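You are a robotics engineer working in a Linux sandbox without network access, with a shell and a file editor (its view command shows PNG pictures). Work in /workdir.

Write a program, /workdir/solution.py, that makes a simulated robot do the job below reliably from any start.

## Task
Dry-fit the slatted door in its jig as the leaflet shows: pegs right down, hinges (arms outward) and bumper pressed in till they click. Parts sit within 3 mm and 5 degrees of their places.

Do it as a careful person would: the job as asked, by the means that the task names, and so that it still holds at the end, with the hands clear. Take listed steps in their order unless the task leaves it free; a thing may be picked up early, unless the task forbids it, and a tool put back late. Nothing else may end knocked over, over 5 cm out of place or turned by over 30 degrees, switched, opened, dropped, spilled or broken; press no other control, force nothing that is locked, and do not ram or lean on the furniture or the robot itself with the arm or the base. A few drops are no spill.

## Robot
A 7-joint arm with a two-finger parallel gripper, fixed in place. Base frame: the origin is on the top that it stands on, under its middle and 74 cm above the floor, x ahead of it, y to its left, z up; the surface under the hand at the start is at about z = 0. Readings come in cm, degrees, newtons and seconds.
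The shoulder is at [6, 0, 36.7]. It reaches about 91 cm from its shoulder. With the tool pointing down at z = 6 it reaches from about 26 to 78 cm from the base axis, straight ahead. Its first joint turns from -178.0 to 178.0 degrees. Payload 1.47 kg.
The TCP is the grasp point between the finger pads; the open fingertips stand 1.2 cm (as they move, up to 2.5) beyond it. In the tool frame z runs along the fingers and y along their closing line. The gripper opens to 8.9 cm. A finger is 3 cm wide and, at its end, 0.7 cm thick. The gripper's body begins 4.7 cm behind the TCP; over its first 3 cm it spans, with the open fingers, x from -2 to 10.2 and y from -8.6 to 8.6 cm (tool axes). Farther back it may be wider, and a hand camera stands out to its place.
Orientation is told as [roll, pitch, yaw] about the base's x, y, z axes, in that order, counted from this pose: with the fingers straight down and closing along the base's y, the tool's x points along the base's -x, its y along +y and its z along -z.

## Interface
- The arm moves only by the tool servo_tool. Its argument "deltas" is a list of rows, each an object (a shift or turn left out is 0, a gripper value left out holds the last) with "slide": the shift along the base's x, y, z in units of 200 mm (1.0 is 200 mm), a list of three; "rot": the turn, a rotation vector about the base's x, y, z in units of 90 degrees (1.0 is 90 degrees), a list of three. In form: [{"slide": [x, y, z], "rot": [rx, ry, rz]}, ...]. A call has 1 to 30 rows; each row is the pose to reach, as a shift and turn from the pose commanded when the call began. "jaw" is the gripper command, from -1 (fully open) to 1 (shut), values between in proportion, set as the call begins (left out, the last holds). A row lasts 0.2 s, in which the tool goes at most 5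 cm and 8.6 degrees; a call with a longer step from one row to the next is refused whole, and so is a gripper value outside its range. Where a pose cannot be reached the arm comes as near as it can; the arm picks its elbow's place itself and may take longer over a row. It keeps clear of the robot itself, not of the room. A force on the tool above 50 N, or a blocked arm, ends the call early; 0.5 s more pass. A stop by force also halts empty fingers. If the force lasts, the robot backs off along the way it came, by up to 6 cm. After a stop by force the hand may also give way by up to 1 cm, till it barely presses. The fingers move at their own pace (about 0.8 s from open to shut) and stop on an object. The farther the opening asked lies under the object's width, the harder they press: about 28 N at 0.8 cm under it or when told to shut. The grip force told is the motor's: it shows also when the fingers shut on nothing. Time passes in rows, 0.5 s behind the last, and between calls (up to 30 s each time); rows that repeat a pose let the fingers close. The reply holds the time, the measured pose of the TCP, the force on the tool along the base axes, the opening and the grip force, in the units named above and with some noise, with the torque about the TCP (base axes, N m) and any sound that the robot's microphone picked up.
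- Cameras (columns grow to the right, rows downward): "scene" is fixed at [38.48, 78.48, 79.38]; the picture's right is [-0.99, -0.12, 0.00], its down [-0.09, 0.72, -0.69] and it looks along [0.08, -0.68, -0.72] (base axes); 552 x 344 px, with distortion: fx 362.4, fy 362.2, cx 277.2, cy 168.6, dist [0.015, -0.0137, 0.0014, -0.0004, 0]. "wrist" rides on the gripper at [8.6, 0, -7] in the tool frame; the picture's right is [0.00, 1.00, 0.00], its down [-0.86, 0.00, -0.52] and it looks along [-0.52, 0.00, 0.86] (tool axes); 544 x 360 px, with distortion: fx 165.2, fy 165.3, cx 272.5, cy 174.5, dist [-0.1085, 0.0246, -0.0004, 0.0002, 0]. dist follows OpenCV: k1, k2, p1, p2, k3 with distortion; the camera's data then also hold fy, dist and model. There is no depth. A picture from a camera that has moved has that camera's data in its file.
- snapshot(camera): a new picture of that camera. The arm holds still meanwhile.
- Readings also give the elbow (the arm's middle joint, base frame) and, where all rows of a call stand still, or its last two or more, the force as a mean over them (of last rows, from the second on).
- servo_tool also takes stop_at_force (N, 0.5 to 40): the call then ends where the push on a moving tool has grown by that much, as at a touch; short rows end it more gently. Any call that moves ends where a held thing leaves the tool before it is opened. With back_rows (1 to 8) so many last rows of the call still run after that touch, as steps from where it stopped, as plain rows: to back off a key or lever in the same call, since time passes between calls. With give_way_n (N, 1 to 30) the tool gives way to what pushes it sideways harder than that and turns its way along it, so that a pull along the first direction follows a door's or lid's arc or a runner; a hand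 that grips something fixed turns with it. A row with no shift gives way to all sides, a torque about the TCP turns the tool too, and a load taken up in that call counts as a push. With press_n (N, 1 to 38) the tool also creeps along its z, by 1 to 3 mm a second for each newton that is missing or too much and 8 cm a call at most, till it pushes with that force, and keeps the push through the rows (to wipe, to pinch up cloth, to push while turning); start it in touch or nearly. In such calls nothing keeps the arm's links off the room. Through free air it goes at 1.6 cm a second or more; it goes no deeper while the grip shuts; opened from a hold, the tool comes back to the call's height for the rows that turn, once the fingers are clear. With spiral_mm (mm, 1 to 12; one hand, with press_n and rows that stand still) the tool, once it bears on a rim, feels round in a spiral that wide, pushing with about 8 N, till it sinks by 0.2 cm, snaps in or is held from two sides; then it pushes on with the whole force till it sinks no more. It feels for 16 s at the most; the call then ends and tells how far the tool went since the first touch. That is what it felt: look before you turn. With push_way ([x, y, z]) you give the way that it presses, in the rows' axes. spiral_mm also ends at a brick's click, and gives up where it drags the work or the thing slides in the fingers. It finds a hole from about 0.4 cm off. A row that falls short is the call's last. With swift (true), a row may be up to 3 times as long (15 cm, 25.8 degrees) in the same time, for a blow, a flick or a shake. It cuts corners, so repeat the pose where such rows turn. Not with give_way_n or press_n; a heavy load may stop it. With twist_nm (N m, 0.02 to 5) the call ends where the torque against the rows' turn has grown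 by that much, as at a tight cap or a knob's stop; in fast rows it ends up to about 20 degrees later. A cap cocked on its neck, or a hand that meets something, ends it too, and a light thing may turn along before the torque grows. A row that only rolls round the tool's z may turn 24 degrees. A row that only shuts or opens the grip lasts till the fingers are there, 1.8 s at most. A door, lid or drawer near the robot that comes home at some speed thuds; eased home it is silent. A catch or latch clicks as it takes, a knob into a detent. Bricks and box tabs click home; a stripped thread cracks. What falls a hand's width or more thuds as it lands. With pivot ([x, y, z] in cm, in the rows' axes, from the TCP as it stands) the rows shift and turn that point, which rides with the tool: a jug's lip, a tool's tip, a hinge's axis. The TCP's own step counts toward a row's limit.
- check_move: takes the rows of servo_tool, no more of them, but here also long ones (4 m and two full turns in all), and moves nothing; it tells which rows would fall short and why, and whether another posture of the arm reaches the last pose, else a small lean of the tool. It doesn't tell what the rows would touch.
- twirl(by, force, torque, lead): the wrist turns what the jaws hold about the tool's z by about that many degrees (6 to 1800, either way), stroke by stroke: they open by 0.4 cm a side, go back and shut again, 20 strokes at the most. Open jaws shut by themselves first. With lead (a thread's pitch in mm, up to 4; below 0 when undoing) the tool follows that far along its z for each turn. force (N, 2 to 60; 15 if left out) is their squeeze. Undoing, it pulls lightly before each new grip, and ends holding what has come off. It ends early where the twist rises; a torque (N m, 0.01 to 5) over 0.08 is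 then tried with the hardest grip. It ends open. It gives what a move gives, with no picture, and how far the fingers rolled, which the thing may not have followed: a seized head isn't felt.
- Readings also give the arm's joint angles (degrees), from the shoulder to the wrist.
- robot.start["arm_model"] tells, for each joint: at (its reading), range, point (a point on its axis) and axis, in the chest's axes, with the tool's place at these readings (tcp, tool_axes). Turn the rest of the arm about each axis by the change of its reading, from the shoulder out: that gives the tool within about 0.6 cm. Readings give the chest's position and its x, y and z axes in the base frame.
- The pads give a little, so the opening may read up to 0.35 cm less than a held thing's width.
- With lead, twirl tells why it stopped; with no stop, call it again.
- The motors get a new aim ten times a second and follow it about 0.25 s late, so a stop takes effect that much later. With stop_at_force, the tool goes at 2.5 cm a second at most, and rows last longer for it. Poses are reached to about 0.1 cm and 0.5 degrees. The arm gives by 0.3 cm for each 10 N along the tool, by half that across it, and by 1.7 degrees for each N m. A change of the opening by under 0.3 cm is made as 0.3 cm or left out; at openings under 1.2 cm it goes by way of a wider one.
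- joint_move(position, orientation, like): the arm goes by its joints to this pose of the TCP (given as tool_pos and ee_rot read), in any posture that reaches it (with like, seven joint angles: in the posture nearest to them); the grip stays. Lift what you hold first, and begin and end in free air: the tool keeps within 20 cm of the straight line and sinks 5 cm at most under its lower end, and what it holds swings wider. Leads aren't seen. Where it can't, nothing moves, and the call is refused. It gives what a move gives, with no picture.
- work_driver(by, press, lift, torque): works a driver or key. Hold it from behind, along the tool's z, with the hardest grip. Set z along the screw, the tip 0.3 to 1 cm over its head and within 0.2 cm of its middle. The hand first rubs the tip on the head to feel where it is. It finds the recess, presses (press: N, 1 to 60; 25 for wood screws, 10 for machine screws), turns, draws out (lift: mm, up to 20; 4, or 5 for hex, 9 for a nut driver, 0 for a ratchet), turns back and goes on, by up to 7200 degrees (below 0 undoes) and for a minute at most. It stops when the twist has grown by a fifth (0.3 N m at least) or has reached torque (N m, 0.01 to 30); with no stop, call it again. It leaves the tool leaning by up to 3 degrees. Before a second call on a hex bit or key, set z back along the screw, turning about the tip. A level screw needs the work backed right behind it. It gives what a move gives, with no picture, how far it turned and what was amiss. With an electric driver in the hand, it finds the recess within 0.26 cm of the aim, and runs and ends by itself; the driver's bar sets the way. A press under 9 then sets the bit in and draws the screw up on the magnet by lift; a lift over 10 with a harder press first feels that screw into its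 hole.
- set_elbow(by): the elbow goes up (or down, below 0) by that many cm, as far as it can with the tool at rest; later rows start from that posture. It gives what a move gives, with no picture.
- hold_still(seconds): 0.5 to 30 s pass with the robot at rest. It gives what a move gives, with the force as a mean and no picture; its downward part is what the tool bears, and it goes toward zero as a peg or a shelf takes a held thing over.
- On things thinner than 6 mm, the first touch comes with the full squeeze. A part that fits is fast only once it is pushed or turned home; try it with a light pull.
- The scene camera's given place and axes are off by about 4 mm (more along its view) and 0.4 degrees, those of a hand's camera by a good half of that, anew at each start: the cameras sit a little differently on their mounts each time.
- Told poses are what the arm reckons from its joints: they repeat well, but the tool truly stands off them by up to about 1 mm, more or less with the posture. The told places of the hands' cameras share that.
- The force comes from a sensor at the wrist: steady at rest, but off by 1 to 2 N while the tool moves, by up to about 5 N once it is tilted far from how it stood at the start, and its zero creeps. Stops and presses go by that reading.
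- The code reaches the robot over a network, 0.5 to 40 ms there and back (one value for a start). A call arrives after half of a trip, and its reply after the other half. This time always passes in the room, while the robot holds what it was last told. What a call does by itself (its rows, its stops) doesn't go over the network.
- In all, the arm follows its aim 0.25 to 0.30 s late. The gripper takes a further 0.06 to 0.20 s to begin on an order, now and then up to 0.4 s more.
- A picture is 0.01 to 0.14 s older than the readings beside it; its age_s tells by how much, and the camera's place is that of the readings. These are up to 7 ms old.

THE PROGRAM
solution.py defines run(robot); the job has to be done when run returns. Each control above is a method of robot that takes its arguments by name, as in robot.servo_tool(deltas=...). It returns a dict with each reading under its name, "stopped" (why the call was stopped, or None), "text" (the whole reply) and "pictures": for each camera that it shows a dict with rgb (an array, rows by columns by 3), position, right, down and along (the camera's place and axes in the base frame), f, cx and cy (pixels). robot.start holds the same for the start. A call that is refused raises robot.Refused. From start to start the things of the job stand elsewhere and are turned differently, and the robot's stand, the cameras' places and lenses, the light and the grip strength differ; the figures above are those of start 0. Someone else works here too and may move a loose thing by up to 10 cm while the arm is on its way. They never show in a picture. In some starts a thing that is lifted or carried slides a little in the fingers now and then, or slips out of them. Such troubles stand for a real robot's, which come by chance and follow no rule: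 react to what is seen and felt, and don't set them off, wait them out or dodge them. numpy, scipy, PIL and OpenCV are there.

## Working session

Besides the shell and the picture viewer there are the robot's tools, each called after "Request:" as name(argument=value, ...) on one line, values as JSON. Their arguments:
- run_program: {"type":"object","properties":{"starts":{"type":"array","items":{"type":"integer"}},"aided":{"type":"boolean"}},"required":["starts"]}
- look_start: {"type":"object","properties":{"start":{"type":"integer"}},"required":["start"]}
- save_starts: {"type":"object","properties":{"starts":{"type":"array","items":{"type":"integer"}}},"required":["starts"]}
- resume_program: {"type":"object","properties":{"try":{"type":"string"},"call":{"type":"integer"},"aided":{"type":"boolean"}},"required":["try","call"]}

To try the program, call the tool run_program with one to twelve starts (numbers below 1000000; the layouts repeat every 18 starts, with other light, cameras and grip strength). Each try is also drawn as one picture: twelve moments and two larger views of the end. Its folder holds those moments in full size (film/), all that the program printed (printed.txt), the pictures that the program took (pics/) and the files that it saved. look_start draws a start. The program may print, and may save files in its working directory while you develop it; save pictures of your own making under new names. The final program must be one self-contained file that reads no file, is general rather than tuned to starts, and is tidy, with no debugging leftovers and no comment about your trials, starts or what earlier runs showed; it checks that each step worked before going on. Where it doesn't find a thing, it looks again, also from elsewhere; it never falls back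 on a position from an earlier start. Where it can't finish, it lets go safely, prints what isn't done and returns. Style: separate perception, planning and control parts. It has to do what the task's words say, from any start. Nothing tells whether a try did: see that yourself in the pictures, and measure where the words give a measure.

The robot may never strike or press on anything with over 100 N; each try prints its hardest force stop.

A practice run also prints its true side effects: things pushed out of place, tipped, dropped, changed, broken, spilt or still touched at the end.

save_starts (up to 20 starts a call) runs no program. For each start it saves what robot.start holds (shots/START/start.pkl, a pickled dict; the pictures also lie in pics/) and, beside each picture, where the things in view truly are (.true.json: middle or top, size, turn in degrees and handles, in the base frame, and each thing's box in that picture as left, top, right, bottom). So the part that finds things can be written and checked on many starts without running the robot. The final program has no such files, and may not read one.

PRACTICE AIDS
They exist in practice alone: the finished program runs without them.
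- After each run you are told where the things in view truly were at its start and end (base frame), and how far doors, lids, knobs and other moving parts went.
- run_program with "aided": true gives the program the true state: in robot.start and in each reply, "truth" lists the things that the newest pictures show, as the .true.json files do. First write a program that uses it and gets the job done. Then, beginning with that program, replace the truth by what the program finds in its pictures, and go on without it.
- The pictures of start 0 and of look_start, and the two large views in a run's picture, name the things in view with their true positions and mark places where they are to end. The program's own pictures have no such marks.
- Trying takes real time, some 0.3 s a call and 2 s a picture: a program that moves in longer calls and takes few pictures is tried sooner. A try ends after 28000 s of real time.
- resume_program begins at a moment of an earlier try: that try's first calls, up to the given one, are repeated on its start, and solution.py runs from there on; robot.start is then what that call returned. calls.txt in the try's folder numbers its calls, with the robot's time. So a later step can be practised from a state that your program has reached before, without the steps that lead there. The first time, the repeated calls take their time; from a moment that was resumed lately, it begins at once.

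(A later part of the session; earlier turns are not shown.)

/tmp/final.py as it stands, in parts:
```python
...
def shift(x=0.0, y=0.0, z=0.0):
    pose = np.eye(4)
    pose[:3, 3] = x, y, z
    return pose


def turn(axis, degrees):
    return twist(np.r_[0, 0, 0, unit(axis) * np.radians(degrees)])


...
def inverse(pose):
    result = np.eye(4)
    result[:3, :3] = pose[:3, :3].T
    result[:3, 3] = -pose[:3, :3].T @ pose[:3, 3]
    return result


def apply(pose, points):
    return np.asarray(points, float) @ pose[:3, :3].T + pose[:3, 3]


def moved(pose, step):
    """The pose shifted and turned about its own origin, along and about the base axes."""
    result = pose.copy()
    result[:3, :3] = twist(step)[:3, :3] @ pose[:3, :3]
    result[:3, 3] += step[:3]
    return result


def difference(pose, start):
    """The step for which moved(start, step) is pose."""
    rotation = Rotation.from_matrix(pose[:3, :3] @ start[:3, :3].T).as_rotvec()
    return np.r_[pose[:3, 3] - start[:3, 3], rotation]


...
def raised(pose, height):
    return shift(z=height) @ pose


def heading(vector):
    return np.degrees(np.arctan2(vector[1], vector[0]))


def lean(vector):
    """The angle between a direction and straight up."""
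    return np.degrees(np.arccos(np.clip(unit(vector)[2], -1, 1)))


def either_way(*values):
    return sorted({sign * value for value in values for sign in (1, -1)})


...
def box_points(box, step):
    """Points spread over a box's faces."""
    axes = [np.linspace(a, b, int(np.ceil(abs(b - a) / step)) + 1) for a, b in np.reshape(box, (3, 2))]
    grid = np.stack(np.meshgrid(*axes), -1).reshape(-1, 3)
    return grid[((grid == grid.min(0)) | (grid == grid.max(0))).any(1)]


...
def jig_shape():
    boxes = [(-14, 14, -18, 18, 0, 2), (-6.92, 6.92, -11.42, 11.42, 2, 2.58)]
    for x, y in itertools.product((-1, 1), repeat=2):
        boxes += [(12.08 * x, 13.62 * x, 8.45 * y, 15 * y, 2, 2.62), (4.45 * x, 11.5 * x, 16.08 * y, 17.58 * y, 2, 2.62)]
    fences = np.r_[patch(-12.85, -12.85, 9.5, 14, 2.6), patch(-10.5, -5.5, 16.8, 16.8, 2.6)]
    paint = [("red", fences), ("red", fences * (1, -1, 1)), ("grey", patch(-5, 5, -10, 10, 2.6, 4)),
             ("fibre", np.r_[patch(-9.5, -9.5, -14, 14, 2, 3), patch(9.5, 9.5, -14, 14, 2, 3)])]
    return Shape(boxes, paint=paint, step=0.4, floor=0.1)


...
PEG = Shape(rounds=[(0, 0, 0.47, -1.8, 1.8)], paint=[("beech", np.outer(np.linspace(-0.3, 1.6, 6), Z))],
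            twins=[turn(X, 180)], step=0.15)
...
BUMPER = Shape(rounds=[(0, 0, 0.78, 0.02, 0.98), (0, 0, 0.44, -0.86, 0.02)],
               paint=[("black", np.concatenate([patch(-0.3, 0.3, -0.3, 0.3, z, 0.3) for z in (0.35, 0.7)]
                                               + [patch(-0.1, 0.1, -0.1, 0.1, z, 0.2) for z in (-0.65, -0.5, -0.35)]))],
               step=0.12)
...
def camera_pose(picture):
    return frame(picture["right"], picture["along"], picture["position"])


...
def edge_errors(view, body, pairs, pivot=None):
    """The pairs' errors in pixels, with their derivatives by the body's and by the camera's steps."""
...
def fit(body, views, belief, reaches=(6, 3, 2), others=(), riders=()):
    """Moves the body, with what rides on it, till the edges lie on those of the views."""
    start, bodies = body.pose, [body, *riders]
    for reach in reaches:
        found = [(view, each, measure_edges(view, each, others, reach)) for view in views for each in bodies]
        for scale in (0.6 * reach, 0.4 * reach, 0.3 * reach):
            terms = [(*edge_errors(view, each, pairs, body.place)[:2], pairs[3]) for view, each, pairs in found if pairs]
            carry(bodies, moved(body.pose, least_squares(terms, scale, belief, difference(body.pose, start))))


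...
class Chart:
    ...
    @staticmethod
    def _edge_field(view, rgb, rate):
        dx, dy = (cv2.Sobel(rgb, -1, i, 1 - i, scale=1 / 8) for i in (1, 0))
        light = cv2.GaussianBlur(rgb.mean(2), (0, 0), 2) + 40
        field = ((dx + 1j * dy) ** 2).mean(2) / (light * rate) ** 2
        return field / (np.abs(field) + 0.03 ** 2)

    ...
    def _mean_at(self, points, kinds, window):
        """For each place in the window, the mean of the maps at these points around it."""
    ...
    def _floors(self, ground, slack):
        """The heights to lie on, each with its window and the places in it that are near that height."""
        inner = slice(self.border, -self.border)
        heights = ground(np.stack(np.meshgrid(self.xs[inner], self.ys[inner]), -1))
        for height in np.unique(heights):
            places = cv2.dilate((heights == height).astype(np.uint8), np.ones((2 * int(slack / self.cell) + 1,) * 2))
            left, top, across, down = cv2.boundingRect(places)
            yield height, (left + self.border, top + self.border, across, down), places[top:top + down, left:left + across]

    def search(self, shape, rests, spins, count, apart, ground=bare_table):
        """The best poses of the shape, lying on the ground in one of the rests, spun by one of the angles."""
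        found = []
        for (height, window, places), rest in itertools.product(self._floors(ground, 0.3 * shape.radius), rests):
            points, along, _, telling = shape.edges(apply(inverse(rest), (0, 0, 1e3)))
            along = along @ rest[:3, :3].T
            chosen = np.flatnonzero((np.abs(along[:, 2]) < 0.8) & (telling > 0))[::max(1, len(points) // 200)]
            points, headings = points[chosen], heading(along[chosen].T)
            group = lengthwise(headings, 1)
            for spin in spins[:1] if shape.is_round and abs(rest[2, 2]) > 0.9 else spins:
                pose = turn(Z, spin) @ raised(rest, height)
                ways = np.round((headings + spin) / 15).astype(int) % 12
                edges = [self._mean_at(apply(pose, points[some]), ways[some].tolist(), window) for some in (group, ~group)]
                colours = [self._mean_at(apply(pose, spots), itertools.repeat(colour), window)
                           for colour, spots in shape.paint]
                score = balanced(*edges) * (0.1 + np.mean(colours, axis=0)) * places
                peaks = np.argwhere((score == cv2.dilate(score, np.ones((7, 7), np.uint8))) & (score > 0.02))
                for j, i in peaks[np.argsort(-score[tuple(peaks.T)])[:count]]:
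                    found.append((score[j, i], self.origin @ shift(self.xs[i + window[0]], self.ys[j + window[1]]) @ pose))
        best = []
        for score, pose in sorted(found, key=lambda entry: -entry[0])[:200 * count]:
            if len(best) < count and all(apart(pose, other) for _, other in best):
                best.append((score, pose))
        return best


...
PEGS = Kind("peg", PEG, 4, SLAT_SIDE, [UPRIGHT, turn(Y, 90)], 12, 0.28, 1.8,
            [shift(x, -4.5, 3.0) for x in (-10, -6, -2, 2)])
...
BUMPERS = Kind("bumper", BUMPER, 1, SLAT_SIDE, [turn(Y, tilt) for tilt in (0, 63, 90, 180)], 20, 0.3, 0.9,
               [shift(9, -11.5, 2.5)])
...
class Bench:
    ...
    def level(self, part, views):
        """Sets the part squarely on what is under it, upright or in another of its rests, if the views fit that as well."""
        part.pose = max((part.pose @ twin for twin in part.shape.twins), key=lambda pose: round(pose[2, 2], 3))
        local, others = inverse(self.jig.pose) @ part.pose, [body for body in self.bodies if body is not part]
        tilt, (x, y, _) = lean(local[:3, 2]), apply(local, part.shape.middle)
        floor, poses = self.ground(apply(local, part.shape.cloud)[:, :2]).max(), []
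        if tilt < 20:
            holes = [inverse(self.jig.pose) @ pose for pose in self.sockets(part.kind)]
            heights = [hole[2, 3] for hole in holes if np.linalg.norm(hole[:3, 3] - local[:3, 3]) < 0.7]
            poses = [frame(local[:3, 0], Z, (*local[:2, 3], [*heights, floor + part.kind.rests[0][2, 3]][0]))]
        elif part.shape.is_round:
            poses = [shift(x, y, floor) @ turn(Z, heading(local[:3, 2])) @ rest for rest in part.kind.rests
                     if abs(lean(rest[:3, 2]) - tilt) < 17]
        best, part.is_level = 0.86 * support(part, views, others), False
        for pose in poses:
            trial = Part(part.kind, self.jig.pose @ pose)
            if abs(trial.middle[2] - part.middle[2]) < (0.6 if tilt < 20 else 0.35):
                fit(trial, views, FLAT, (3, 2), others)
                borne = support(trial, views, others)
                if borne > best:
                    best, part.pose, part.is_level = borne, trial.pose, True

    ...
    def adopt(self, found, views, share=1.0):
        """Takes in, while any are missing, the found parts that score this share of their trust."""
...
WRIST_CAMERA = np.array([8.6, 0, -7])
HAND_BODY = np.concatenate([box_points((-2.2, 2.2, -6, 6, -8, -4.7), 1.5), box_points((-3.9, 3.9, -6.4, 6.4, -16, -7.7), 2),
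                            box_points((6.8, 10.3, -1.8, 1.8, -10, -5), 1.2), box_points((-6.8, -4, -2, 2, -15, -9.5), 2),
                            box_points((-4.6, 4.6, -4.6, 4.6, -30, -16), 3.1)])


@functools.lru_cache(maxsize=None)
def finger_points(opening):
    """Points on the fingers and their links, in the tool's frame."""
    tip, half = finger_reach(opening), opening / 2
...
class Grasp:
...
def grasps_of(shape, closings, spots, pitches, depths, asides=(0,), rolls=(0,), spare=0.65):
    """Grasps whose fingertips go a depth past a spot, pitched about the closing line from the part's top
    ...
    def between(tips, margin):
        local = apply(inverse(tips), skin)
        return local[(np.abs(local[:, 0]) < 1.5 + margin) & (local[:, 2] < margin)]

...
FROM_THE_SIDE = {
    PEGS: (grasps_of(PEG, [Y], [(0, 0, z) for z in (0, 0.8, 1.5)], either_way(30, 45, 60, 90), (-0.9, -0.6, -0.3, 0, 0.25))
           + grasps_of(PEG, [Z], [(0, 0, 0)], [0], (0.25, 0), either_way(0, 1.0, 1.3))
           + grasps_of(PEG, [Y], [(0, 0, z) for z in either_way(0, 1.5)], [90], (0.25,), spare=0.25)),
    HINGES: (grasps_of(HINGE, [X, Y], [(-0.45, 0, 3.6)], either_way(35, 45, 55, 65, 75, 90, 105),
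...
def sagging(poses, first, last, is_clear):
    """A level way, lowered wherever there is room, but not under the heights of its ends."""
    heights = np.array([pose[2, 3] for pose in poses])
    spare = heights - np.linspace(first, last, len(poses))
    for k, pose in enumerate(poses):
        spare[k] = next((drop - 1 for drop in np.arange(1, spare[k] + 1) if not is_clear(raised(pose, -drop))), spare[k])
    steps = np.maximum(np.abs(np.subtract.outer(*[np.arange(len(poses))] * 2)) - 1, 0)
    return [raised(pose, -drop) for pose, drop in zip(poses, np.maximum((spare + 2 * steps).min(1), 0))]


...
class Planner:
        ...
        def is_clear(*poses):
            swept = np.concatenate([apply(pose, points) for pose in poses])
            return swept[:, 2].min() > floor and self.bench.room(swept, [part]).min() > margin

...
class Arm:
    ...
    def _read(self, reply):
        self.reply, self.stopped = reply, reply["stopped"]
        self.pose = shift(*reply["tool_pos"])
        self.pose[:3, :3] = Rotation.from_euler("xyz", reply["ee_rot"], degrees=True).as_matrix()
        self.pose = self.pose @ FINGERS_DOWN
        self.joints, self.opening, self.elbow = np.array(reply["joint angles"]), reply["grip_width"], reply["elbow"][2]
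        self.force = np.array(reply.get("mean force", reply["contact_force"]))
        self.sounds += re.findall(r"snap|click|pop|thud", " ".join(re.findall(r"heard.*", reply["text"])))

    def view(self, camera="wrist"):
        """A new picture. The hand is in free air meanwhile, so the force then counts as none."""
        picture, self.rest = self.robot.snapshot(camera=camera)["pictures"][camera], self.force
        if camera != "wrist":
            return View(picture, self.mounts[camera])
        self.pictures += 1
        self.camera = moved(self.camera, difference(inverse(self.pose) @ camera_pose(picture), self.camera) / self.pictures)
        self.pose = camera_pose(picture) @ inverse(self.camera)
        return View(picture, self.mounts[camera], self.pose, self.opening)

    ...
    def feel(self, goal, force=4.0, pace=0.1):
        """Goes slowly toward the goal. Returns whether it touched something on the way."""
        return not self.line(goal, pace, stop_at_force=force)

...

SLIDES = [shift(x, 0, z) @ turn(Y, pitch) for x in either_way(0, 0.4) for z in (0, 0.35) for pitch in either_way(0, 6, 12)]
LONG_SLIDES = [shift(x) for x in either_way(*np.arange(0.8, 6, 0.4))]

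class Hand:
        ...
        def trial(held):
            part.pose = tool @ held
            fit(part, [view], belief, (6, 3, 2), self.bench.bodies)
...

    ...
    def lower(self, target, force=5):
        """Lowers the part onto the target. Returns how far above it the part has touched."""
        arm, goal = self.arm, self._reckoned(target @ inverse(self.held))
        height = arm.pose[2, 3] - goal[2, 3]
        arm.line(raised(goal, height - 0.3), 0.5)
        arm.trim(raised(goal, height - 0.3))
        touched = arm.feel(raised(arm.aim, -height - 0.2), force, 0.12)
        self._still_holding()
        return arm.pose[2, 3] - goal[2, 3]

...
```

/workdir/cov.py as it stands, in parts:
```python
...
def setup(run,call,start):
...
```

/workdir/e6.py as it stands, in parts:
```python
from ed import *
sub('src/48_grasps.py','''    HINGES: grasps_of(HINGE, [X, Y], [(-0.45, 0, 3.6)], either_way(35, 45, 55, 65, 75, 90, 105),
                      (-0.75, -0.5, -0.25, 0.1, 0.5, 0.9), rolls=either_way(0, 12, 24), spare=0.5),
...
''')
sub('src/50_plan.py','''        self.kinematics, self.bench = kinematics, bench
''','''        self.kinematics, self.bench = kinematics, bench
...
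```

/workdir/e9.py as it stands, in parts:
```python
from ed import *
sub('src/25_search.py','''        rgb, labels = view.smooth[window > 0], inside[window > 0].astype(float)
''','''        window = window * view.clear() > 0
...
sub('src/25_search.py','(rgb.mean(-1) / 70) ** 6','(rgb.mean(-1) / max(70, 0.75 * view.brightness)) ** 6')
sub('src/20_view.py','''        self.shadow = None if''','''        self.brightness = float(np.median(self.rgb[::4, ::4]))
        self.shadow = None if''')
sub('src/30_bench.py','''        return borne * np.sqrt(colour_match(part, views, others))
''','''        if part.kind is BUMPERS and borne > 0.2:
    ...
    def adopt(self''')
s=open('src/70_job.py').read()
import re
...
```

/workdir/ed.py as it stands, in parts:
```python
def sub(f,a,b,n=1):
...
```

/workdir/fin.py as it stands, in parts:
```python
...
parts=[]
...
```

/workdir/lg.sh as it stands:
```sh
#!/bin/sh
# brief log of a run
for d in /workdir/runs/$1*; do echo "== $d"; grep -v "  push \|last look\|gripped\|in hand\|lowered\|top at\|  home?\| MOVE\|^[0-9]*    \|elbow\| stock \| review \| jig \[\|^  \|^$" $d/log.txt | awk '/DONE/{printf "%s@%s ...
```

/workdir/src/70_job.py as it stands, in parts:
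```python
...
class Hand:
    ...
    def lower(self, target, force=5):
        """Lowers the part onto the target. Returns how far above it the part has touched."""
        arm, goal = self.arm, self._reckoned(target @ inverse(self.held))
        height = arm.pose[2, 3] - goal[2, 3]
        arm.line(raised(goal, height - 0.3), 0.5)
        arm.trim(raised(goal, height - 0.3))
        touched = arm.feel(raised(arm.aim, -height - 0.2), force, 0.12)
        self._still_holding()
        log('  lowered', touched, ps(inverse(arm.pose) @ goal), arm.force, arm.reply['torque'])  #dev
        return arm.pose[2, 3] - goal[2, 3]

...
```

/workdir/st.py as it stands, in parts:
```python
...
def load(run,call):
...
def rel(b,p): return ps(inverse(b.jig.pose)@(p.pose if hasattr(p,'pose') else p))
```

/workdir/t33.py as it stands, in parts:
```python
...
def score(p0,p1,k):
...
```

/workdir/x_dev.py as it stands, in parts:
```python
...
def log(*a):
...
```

```bash
cd /workdir; python3 - <<'E'
from ed import *
sub('src/12_parts.py','''        boxes += [(12.08 * x, 13.62 * x, 8.45 * y, 15 * y, 2, 2.62), (4.45 * x, 11.5 * x, 16.08 * y, 17.58 * y, 2, 2.62)]
''','''        boxes += [(12.08 * x, 13.62 * x, 8.45 * y, 15 * y, 2, 2.62),
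                  (4.45 * x, 11.5 * x, 16.08 * y, 17.58 * y, 2, 2.62)]
''')
sub('src/20_view.py','''            terms = [(*edge_errors(view, each, pairs, body.place)[:2], pairs[3]) for view, each, pairs in found if pairs]
''','''            terms = [(*edge_errors(view, each, pairs, body.place)[:2], pairs[3])
                     for view, each, pairs in found if pairs]
''')
sub('src/25_search.py','''            yield height, (left + self.border, top + self.border, across, down), places[top:top + down, left:left + across]
''','''            window = left + self.border, top + self.border, across, down
            yield height, window, places[top:top + down, left:left + across]
''')
sub('src/25_search.py','''                edges = [self._mean_at(apply(pose, points[some]), ways[some].tolist(), window) for some in (group, ~group)]
''','''                edges = [self._mean_at(apply(pose, points[some]), ways[some].tolist(), window)
                         for some in (group, ~group)]
''')
sub('src/25_search.py','''                    found.append((score[j, i], self.origin @ shift(self.xs[i + window[0]], self.ys[j + window[1]]) @ pose))
''','''                    place = shift(self.xs[i + window[0]], self.ys[j + window[1]])
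                    found.append((score[j, i], self.origin @ place @ pose))
''')
sub('src/25_search.py','def _edge_field(view, rgb, rate)','def _edge_field(_, rgb, rate)')
sub('src/30_bench.py','"""Sets the part squarely on what is under it, upright or in another of its rests, if the views fit that as well."""','"""Sets the part squarely on what is under it, in one of its rests, if the views fit that as well."""')
between('src/45_room.py','HAND_BODY =','@functools','''HAND_BODY = np.concatenate([box_points((-2.2, 2.2, -6, 6, -8, -4.7), 1.5),
                            box_points((-3.9, 3.9, -6.4, 6.4, -16, -7.7), 2),
                            box_points((6.8, 10.3, -1.8, 1.8, -10, -5), 1.2),
                            box_points((-6.8, -4, -2, 2, -15, -9.5), 2),
                            box_points((-4.6, 4.6, -4.6, 4.6, -30, -16), 3.1)])


''')
sub('src/48_grasps.py','''    PEGS: (grasps_of(PEG, [Y], [(0, 0, z) for z in (0, 0.8, 1.5)], either_way(30, 45, 60, 90), (-0.9, -0.6, -0.3, 0, 0.25))
''','''    PEGS: (grasps_of(PEG, [Y], [(0, 0, z) for z in (0, 0.8, 1.5)], either_way(30, 45, 60, 90),
                     (-0.9, -0.6, -0.3, 0, 0.25))
''')
sub('src/50_plan.py','''        spare[k] = next((drop - 1 for drop in np.arange(1, spare[k] + 1) if not is_clear(raised(pose, -drop))), spare[k])
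''','''        blocked = (drop for drop in np.arange(1, spare[k] + 1) if not is_clear(raised(pose, -drop)))
        spare[k] = next(blocked, spare[k] + 1) - 1
''')
sub('src/60_arm.py','''        self.camera = moved(self.camera, difference(inverse(self.pose) @ camera_pose(picture), self.camera) / self.pictures)
''','''        seen = inverse(self.pose) @ camera_pose(picture)
        self.camera = moved(self.camera, difference(seen, self.camera) / self.pictures)
''')
sub('src/60_arm.py','''        self.reply, self.stopped = reply, reply["stopped"]
''','''        self.reply = reply  #dev
        self.stopped = reply["stopped"]
''')
sub('src/70_job.py','''SLIDES = [shift(x, 0, z) @ turn(Y, pitch) for x in either_way(0, 0.4) for z in (0, 0.35) for pitch in either_way(0, 6, 12)]
''','''# The ways in which a part may have slid between the pads.
SLIDES = [shift(x, 0, z) @ turn(Y, pitch)
          for x in either_way(0, 0.4) for z in (0, 0.35) for pitch in either_way(0, 6, 12)]
''')
sub('src/70_job.py','''        touched = arm.feel(raised(arm.aim, -height - 0.2), force, 0.12)
''','''        arm.feel(raised(arm.aim, -height - 0.2), force, 0.12)
''')
sub('src/70_job.py',"log('  lowered', touched,","log('  lowered', bool(arm.stopped),")
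E
python3 fin.py /tmp/final.py; python3 mk.py 'MAXSET=12'; cat > t73.py <<'E'
from cov import *
for run,call,st in (('028_start63',833,9),('028_start63',708,9)):
    b,pl=setup(run,call,st); V,F=load(run,call)[1:]; p=F[0]; b.adopt([p],V) ; 
    if p in b.parts: b.parts.remove(p)
    how,m,t=trial(b,pl,p); print(rel(b,p),how,m and rel(b,m.target),t)
    if how=='L':
        p.pose=m.target if lean(m.target[:3,2])<100 else shift(*apply(m.target,BUMPER.middle)[:2],1.2)@turn(Z,heading(m.target[:3,2]))@BUMPERS.rests[2]
        how,m,t=trial(b,pl,p); print('  ',how,t)
E
python3 t73.py
```

```text
undefined set() 2289 lines
[-30.59 9.14 2.02 | 150.46 89.04 -46.00] L [-30.53 8.53 2.07 | 168.24 89.83 121.47] 44.037081718444824
   S 0.6992270946502686
[30.16 2.60 2.11 | -179.30 3.81 -179.96] L [36.97 1.82 2.31 | -179.86 -61.85 -34.43] 15.265729188919067
   L 5.952075719833374
```

Request:
run_program(starts=[113,115,114,116,121,124])

```text
start 113: the program crashed; ended at 74 s after 31 calls; force stops 0; side effects: none; picture: runs/030_start113/film.png
truly, at the start (base frame, cm): door jig middle [30.0, -24.0, 1.4], turned 90.0 degrees; hinge stile middle [27.9, -52.4, 2.1], turned 89.0 degrees; bumper stile middle [28.0, -44.4, 2.1], turned 89.0 degrees; half-lap rail middle [25.7, -60.2, 2.1], turned 179.0 degrees; half-lap rail middle [26.7, -68.1, 2.1], turned -10.0 degrees; walnut slat middle [22.8, -4.0, 1.8], turned 180.0 degrees; walnut slat middle [22.8, 1.0, 1.8], turned 180.0 degrees; walnut slat middle [22.8, 6.0, 1.8], turned 180.0 degrees; walnut slat middle [22.8, 11.0, 1.8], turned 180.0 degrees; walnut slat middle [22.8, 16.0, 1.8], turned 180.0 degrees; corner peg middle [34.5, -4.0, 3.0], turned 90.0 degrees; corner peg middle [34.5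, 0.0, 3.0], turned 90.0 degrees; corner peg middle [34.5, 4.0, 3.0], turned 90.0 degrees; corner peg middle [34.5, 8.0, 3.0], turned 90.0 degrees; press-in hinge middle [48.4, -4.9, 2.2], turned 0.0 degrees; press-in hinge middle [41.5, 7.7, 4.5], turned 90.0 degrees
truly, at the end (base frame, cm): door jig middle [30.0, -24.0, 1.4], turned 90.0 degrees; hinge stile middle [27.9, -52.4, 2.1], turned 89.0 degrees; bumper stile middle [28.0, -44.4, 2.1], turned 89.0 degrees; half-lap rail middle [25.7, -60.2, 2.1], turned 179.0 degrees; half-lap rail middle [26.7, -68.1, 2.1], turned -10.0 degrees; walnut slat middle [22.8, -4.0, 1.8], turned 180.0 degrees; walnut slat middle [22.8, 1.0, 1.8], turned 180.0 degrees; walnut slat middle [22.8, 6.0, 1.8], turned 180.0 degrees; walnut slat middle [22.8, 11.0, 1.8], turned 180.0 degrees; walnut slat middle [22.8, 16.0, 1.8], turned 180.0 degrees; corner peg middle [34.5, -4.0, 3.0], turned 90.0 degrees; corner peg middle [34.5, 0.0, 3.0], turned 90.0 degrees; corner peg middle [34.5, 4.0, 3.0], turned 90.0 degrees; corner peg middle [34.5, 8.0, 3.0], turned 90.0 degrees; press-in hinge middle [48.4, -4.9, 2.2], turned 0.0 degrees; press-in hinge middle [41.5, 7.7, 4.5], turned 90.0 degrees
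Stopped, since the jig is not where it seemed. Not done: hinge stile, bumper stile, rail, rail, peg, peg, peg, peg, slat, slat, slat, slat, slat, hinge, hinge, bumper.
Traceback (most recent call last):
  File "solution.py", line 2406, in run
    print('calls', _state['call'], 'real %.0f cpu %.0f' % (_time.time() - t, _time.process_time() - c), 'setbacks', open('log.txt').read().count('SETBACK'))
                                                                                                                    ~~~~^^^^^^^^^^^
FileNotFoundError: [Errno 2] No such file or directory: 'log.txt'

start 115: the program crashed; ended at 44 s after 28 calls; force stops 0; side effects: none; picture: runs/030_start115/film.png
truly, at the start (base frame, cm): door jig middle [48.8, 7.8, 1.4], turned 135.0 degrees; hinge stile middle [68.2, -13.8, 2.1], turned 132.0 degrees; bumper stile middle [62.9, -7.9, 2.1], turned 132.0 degrees; half-lap rail middle [72.0, -21.0, 2.1], turned -138.0 degrees; half-lap rail middle [77.0, -26.5, 2.1], turned -138.0 degrees; walnut slat middle [29.6, 16.8, 1.8], turned -135.0 degrees; walnut slat middle [26.0, 20.4, 1.8], turned -135.0 degrees; walnut slat middle [22.5, 23.9, 1.8], turned -135.0 degrees; walnut slat middle [19.0, 27.4, 1.8], turned -135.0 degrees; walnut slat middle [15.4, 31.0, 1.8], turned -135.0 degrees; corner peg middle [37.8, 25.1, 3.0], turned 135.0 degrees; corner peg middle [35.0, 27.9, 3.0], turned 135.0 degrees; corner peg middle [32.2, 30.8, 3.0], turned 135.0 degrees; corner peg middle [29.4, 33.6, 3.0], turned 135.0 degrees; press-in hinge middle [40.9, 32.0, 4.5], turned 135.0 degrees; press-in hinge middle [34.5, 38.3, 4.5], turned 135.0 degrees
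truly, at the end (base frame, cm): door jig middle [48.8, 7.8, 1.4], turned 135.0 degrees; hinge stile middle [68.2, -13.8, 2.1], turned 132.0 degrees; bumper stile middle [62.9, -7.9, 2.1], turned 132.0 degrees; half-lap rail middle [72.0, -21.0, 2.1], turned -138.0 degrees; half-lap rail middle [77.0, -26.5, 2.1], turned -138.0 degrees; walnut slat middle [29.6, 16.8, 1.8], turned -135.0 degrees; walnut slat middle [26.0, 20.4, 1.8], turned -135.0 degrees; walnut slat middle [22.5, 23.9, 1.8], turned -135.0 degrees; walnut slat middle [19.0, 27.4, 1.8], turned -135.0 degrees; walnut slat middle [15.4, 31.0, 1.8], turned -135.0 degrees; corner peg middle [37.8, 25.1, 3.0], turned 135.0 degrees; corner peg middle [35.0, 27.9, 3.0], turned 135.0 degrees; corner peg middle [32.2, 30.8, 3.0], turned 135.0 degrees; corner peg middle [29.4, 33.6, 3.0], turned 135.0 degrees; press-in hinge middle [40.9, 32.0, 4.5], turned 135.0 degrees; press-in hinge middle [34.5, 38.3, 4.5], turned 135.0 degrees
Stopped, since the jig is not where it seemed. Not done: hinge stile, bumper stile, rail, rail, peg, peg, peg, peg, slat, slat, slat, slat, slat, hinge, hinge, bumper.
Traceback (most recent call last):
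  File "solution.py", line 2406, in run
    print('calls', _state['call'], 'real %.0f cpu %.0f' % (_time.time() - t, _time.process_time() - c), 'setbacks', open('log.txt').read().count('SETBACK'))
                                                                                                                    ~~~~^^^^^^^^^^^
FileNotFoundError: [Errno 2] No such file or directory: 'log.txt'

start 114: the program ran to its end; ended at 797 s after 452 calls; force stops 0; side effects: none; picture: runs/030_start114/film.png
truly, at the start (base frame, cm): door jig middle [55.9, 7.8, 1.4], turned 135.0 degrees; hinge stile middle [75.9, -11.6, 2.1], turned 135.0 degrees; bumper stile middle [70.3, -6.0, 2.1], turned 135.0 degrees; half-lap rail middle [80.0, -18.5, 2.1], turned -135.0 degrees; half-lap rail middle [85.3, -23.8, 2.1], turned -135.0 degrees; walnut slat middle [36.6, 16.8, 1.8], turned -135.0 degrees; walnut slat middle [33.1, 20.4, 1.8], turned -135.0 degrees; walnut slat middle [29.6, 23.9, 1.8], turned -135.0 degrees; walnut slat middle [26.0, 27.4, 1.8], turned -135.0 degrees; walnut slat middle [22.5, 31.0, 1.8], turned -135.0 degrees; corner peg middle [44.9, 25.1, 3.0], turned 135.0 degrees; corner peg middle [42.1, 27.9, 3.0], turned 135.0 degrees; corner peg middle [39.3, 30.8, 3.0], turned 135.0 degrees; corner peg middle [36.4, 33.6, 3.0], turned 135.0 degrees; press-in hinge middle [47.9, 32.0, 4.5], turned 135.0 degrees; press-in hinge middle [41.6, 38.3, 4.5], turned 135.0 degrees
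truly, at the end (base frame, cm): door jig middle [55.9, 7.8, 1.4], turned 135.0 degrees; hinge stile middle [62.6, 1.0, 3.0], turned 135.0 degrees; bumper stile middle [49.1, 14.5, 3.0], turned 135.0 degrees; half-lap rail middle [46.1, -2.0, 3.0], turned 135.0 degrees; half-lap rail middle [65.6, 17.5, 3.0], turned 135.0 degrees; walnut slat middle [61.7, 13.7, 3.3], turned 135.0 degrees; walnut slat middle [58.7, 10.7, 3.3], turned 135.0 degrees; walnut slat middle [55.8, 7.7, 3.3], turned -45.0 degrees; walnut slat middle [52.8, 4.8, 3.3], turned -45.0 degrees; walnut slat middle [50.0, 1.8, 3.3], turned -45.0 degrees; corner peg middle [52.9, -8.7, 3.9], turned 150.0 degrees; corner peg middle [39.4, 4.8, 3.9], turned 135.0 degrees; corner peg middle [72.3, 10.8, 3.9], turned 136.0 degrees; corner peg middle [58.8, 24.2, 3.9], turned 131.0 degrees; press-in hinge middle [57.4, -4.9, 5.9], turned 135.0 degrees; press-in hinge middle [68.4, 6.2, 5.9], turned 135.0 degrees
Done: the door is dry-fitted.
calls 452 real 1205 cpu 32 setbacks 0

start 116: the program ran to its end; ended at 805 s after 467 calls; force stops 1, the hardest at 52 N; side effects: none; picture: runs/030_start116/film.png
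truly, at the start (base frame, cm): door jig middle [52.3, 4.2, 1.4], turned 135.0 degrees; hinge stile middle [71.7, -16.5, 2.1], turned 136.0 degrees; bumper stile middle [65.9, -11.0, 2.1], turned 136.0 degrees; half-lap rail middle [78.7, -19.8, 2.1], turned -132.0 degrees; half-lap rail middle [81.2, -28.7, 2.1], turned -134.0 degrees; walnut slat middle [33.1, 13.3, 1.8], turned -135.0 degrees; walnut slat middle [29.6, 16.8, 1.8], turned -135.0 degrees; walnut slat middle [26.0, 20.4, 1.8], turned -135.0 degrees; walnut slat middle [22.5, 23.9, 1.8], turned -135.0 degrees; walnut slat middle [19.0, 27.4, 1.8], turned -135.0 degrees; press-in hinge middle [44.4, 28.4, 4.5], turned 135.0 degrees; press-in hinge middle [38.1, 34.8, 4.5], turned 135.0 degrees; push-in bumper middle [32.9, 39.9, 2.6], turned 135.0 degrees; slat parts board middle [31.1, 25.4, 1.3], turned 135.0 degrees
truly, at the end (base frame, cm): door jig middle [52.3, 4.2, 1.4], turned 135.0 degrees; hinge stile middle [59.1, -2.5, 3.0], turned 135.0 degrees; bumper stile middle [45.6, 11.0, 3.0], turned 135.0 degrees; half-lap rail middle [42.6, -5.5, 3.0], turned 135.0 degrees; half-lap rail middle [62.1, 13.9, 3.0], turned 135.0 degrees; walnut slat middle [58.3, 10.1, 3.3], turned 135.0 degrees; walnut slat middle [55.3, 7.2, 3.3], turned 135.0 degrees; walnut slat middle [52.4, 4.2, 3.3], turned 135.0 degrees; walnut slat middle [49.4, 1.3, 3.3], turned 135.0 degrees; walnut slat middle [46.5, -1.6, 3.3], turned -45.0 degrees; corner peg middle [35.9, 1.3, 3.9], turned 132.0 degrees; corner peg middle [68.8, 7.2, 3.9], turned 135.0 degrees; corner peg middle [55.3, 20.7, 3.9], turned 135.0 degrees; press-in hinge middle [53.9, -8.3, 5.9], turned 134.0 degrees; press-in hinge middle [65.0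, 2.7, 5.9], turned 135.0 degrees; push-in bumper middle [45.2, 11.4, 4.0], turned 135.0 degrees
Done: the door is dry-fitted.
calls 467 real 1141 cpu 35 setbacks 1

start 121: the program ran to its end; ended at 2848 s after 1209 calls; force stops 0; side effects: door bumper on the floor; picture: runs/030_start121/film.png
truly, at the start (base frame, cm): door jig middle [40.0, 26.0, 1.4], turned 90.0 degrees; hinge stile middle [40.2, -2.8, 2.1], turned 93.0 degrees; bumper stile middle [39.8, 5.2, 2.1], turned 93.0 degrees; half-lap rail middle [33.6, -10.2, 2.1], turned -177.0 degrees; half-lap rail middle [33.5, -20.8, 2.1], turned -159.0 degrees; walnut slat middle [32.8, 46.0, 1.8], turned -180.0 degrees; walnut slat middle [32.8, 51.0, 1.8], turned -180.0 degrees; walnut slat middle [32.8, 56.0, 1.8], turned -180.0 degrees; walnut slat middle [32.8, 61.0, 1.8], turned -180.0 degrees; walnut slat middle [32.8, 66.0, 1.8], turned -180.0 degrees; corner peg middle [44.5, 46.0, 3.0], turned 90.0 degrees; corner peg middle [44.5, 50.0, 3.0], turned 90.0 degrees; corner peg middle [44.5, 54.0, 3.0], turned 90.0 degrees; corner peg middle [44.5, 58.0, 3.0], turned 90.0 degrees; press-in hinge middle [51.5, 48.7, 4.5], turned 90.0 degrees; press-in hinge middle [51.5, 57.7, 4.5], turned 90.0 degrees
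truly, at the end (base frame, cm): door jig middle [40.0, 26.0, 1.4], turned 90.0 degrees; hinge stile middle [40.0, 16.5, 3.0], turned 90.0 degrees; bumper stile middle [40.0, 35.5, 3.0], turned 90.0 degrees; half-lap rail middle [26.2, 26.0, 3.0], turned -90.0 degrees; half-lap rail middle [53.7, 25.9, 3.0], turned -90.0 degrees; walnut slat middle [48.3, 25.9, 3.3], turned -90.0 degrees; walnut slat middle [44.1, 25.9, 3.3], turned -90.0 degrees; walnut slat middle [40.0, 26.1, 3.3], turned -90.0 degrees; walnut slat middle [35.8, 26.1, 3.3], turned 90.0 degrees; walnut slat middle [31.6, 26.1, 3.3], turned 90.0 degrees; press-in hinge middle [32.2, 16.0, 5.9], turned 90.0 degrees; press-in hinge middle [47.8, 15.9, 5.9], turned 90.0 degrees; frame parts board middle [40.3, -6.4, 0.6], turned 93.0 degrees
oo many setbacks')
                             ^^^^^^^^^^^^^^^^^^^^^^^^^^^^^^^^^^^^^^^
RuntimeError: too many setbacks

calls 1209 real 2959 cpu 328 setbacks 14

start 124: the program ran to its end; ended at 1351 s after 644 calls; force stops 0; side effects: none; picture: runs/030_start124/film.png
truly, at the start (base frame, cm): door jig middle [45.0, -19.0, 1.4], turned 90.0 degrees; hinge stile middle [44.0, -47.4, 2.1], turned 89.0 degrees; bumper stile middle [44.1, -39.4, 2.1], turned 89.0 degrees; half-lap rail middle [41.9, -55.2, 2.1], turned 179.0 degrees; half-lap rail middle [50.3, -65.9, 2.1], turned -22.0 degrees; walnut slat middle [37.8, 1.0, 1.8], turned -180.0 degrees; walnut slat middle [37.8, 6.0, 1.8], turned -180.0 degrees; walnut slat middle [37.8, 11.0, 1.8], turned -180.0 degrees; walnut slat middle [37.8, 16.0, 1.8], turned -180.0 degrees; walnut slat middle [37.8, 21.0, 1.8], turned -180.0 degrees; corner peg middle [49.5, 1.0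, 3.0], turned 90.0 degrees; corner peg middle [49.5, 9.0, 3.0], turned 90.0 degrees; corner peg middle [49.5, 13.0, 3.0], turned 90.0 degrees; press-in hinge middle [55.0, -3.1, 2.4], turned -103.0 degrees; press-in hinge middle [62.6, 13.8, 2.1], turned -12.0 degrees; push-in bumper middle [65.0, 18.1, 0.8], turned -35.0 degrees
truly, at the end (base frame, cm): door jig middle [45.0, -19.0, 1.4], turned 90.0 degrees; hinge stile middle [45.0, -28.5, 3.0], turned 90.0 degrees; bumper stile middle [45.0, -9.5, 3.0], turned 90.0 degrees; half-lap rail middle [31.2, -19.0, 3.0], turned 90.0 degrees; half-lap rail middle [58.7, -18.9, 3.0], turned -90.0 degrees; walnut slat middle [53.3, -18.9, 3.3], turned -90.0 degrees; walnut slat middle [49.2, -19.0, 3.3], turned -90.0 degrees; walnut slat middle [45.0, -19.0, 3.3], turned 90.0 degrees; walnut slat middle [40.8, -18.9, 3.3], turned -90.0 degrees; walnut slat middle [36.7, -18.9, 3.3], turned -90.0 degrees; corner peg middle [31.3, -9.5, 3.9], turned 90.0 degrees; corner peg middle [58.7, -28.5, 3.9], turned 105.0 degrees; corner peg middle [58.8, -9.4, 3.9], turned 90.0 degrees; press-in hinge middle [52.8, -29.0, 5.9], turned 89.0 degrees; press-in hinge middle [37.2, -29.0, 5.9], turned 90.0 degrees; push-in bumper middle [45.0, -8.9, 4.0], turned 106.0 degrees
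Done: the door is dry-fitted.
calls 644 real 1715 cpu 149 setbacks 3
```

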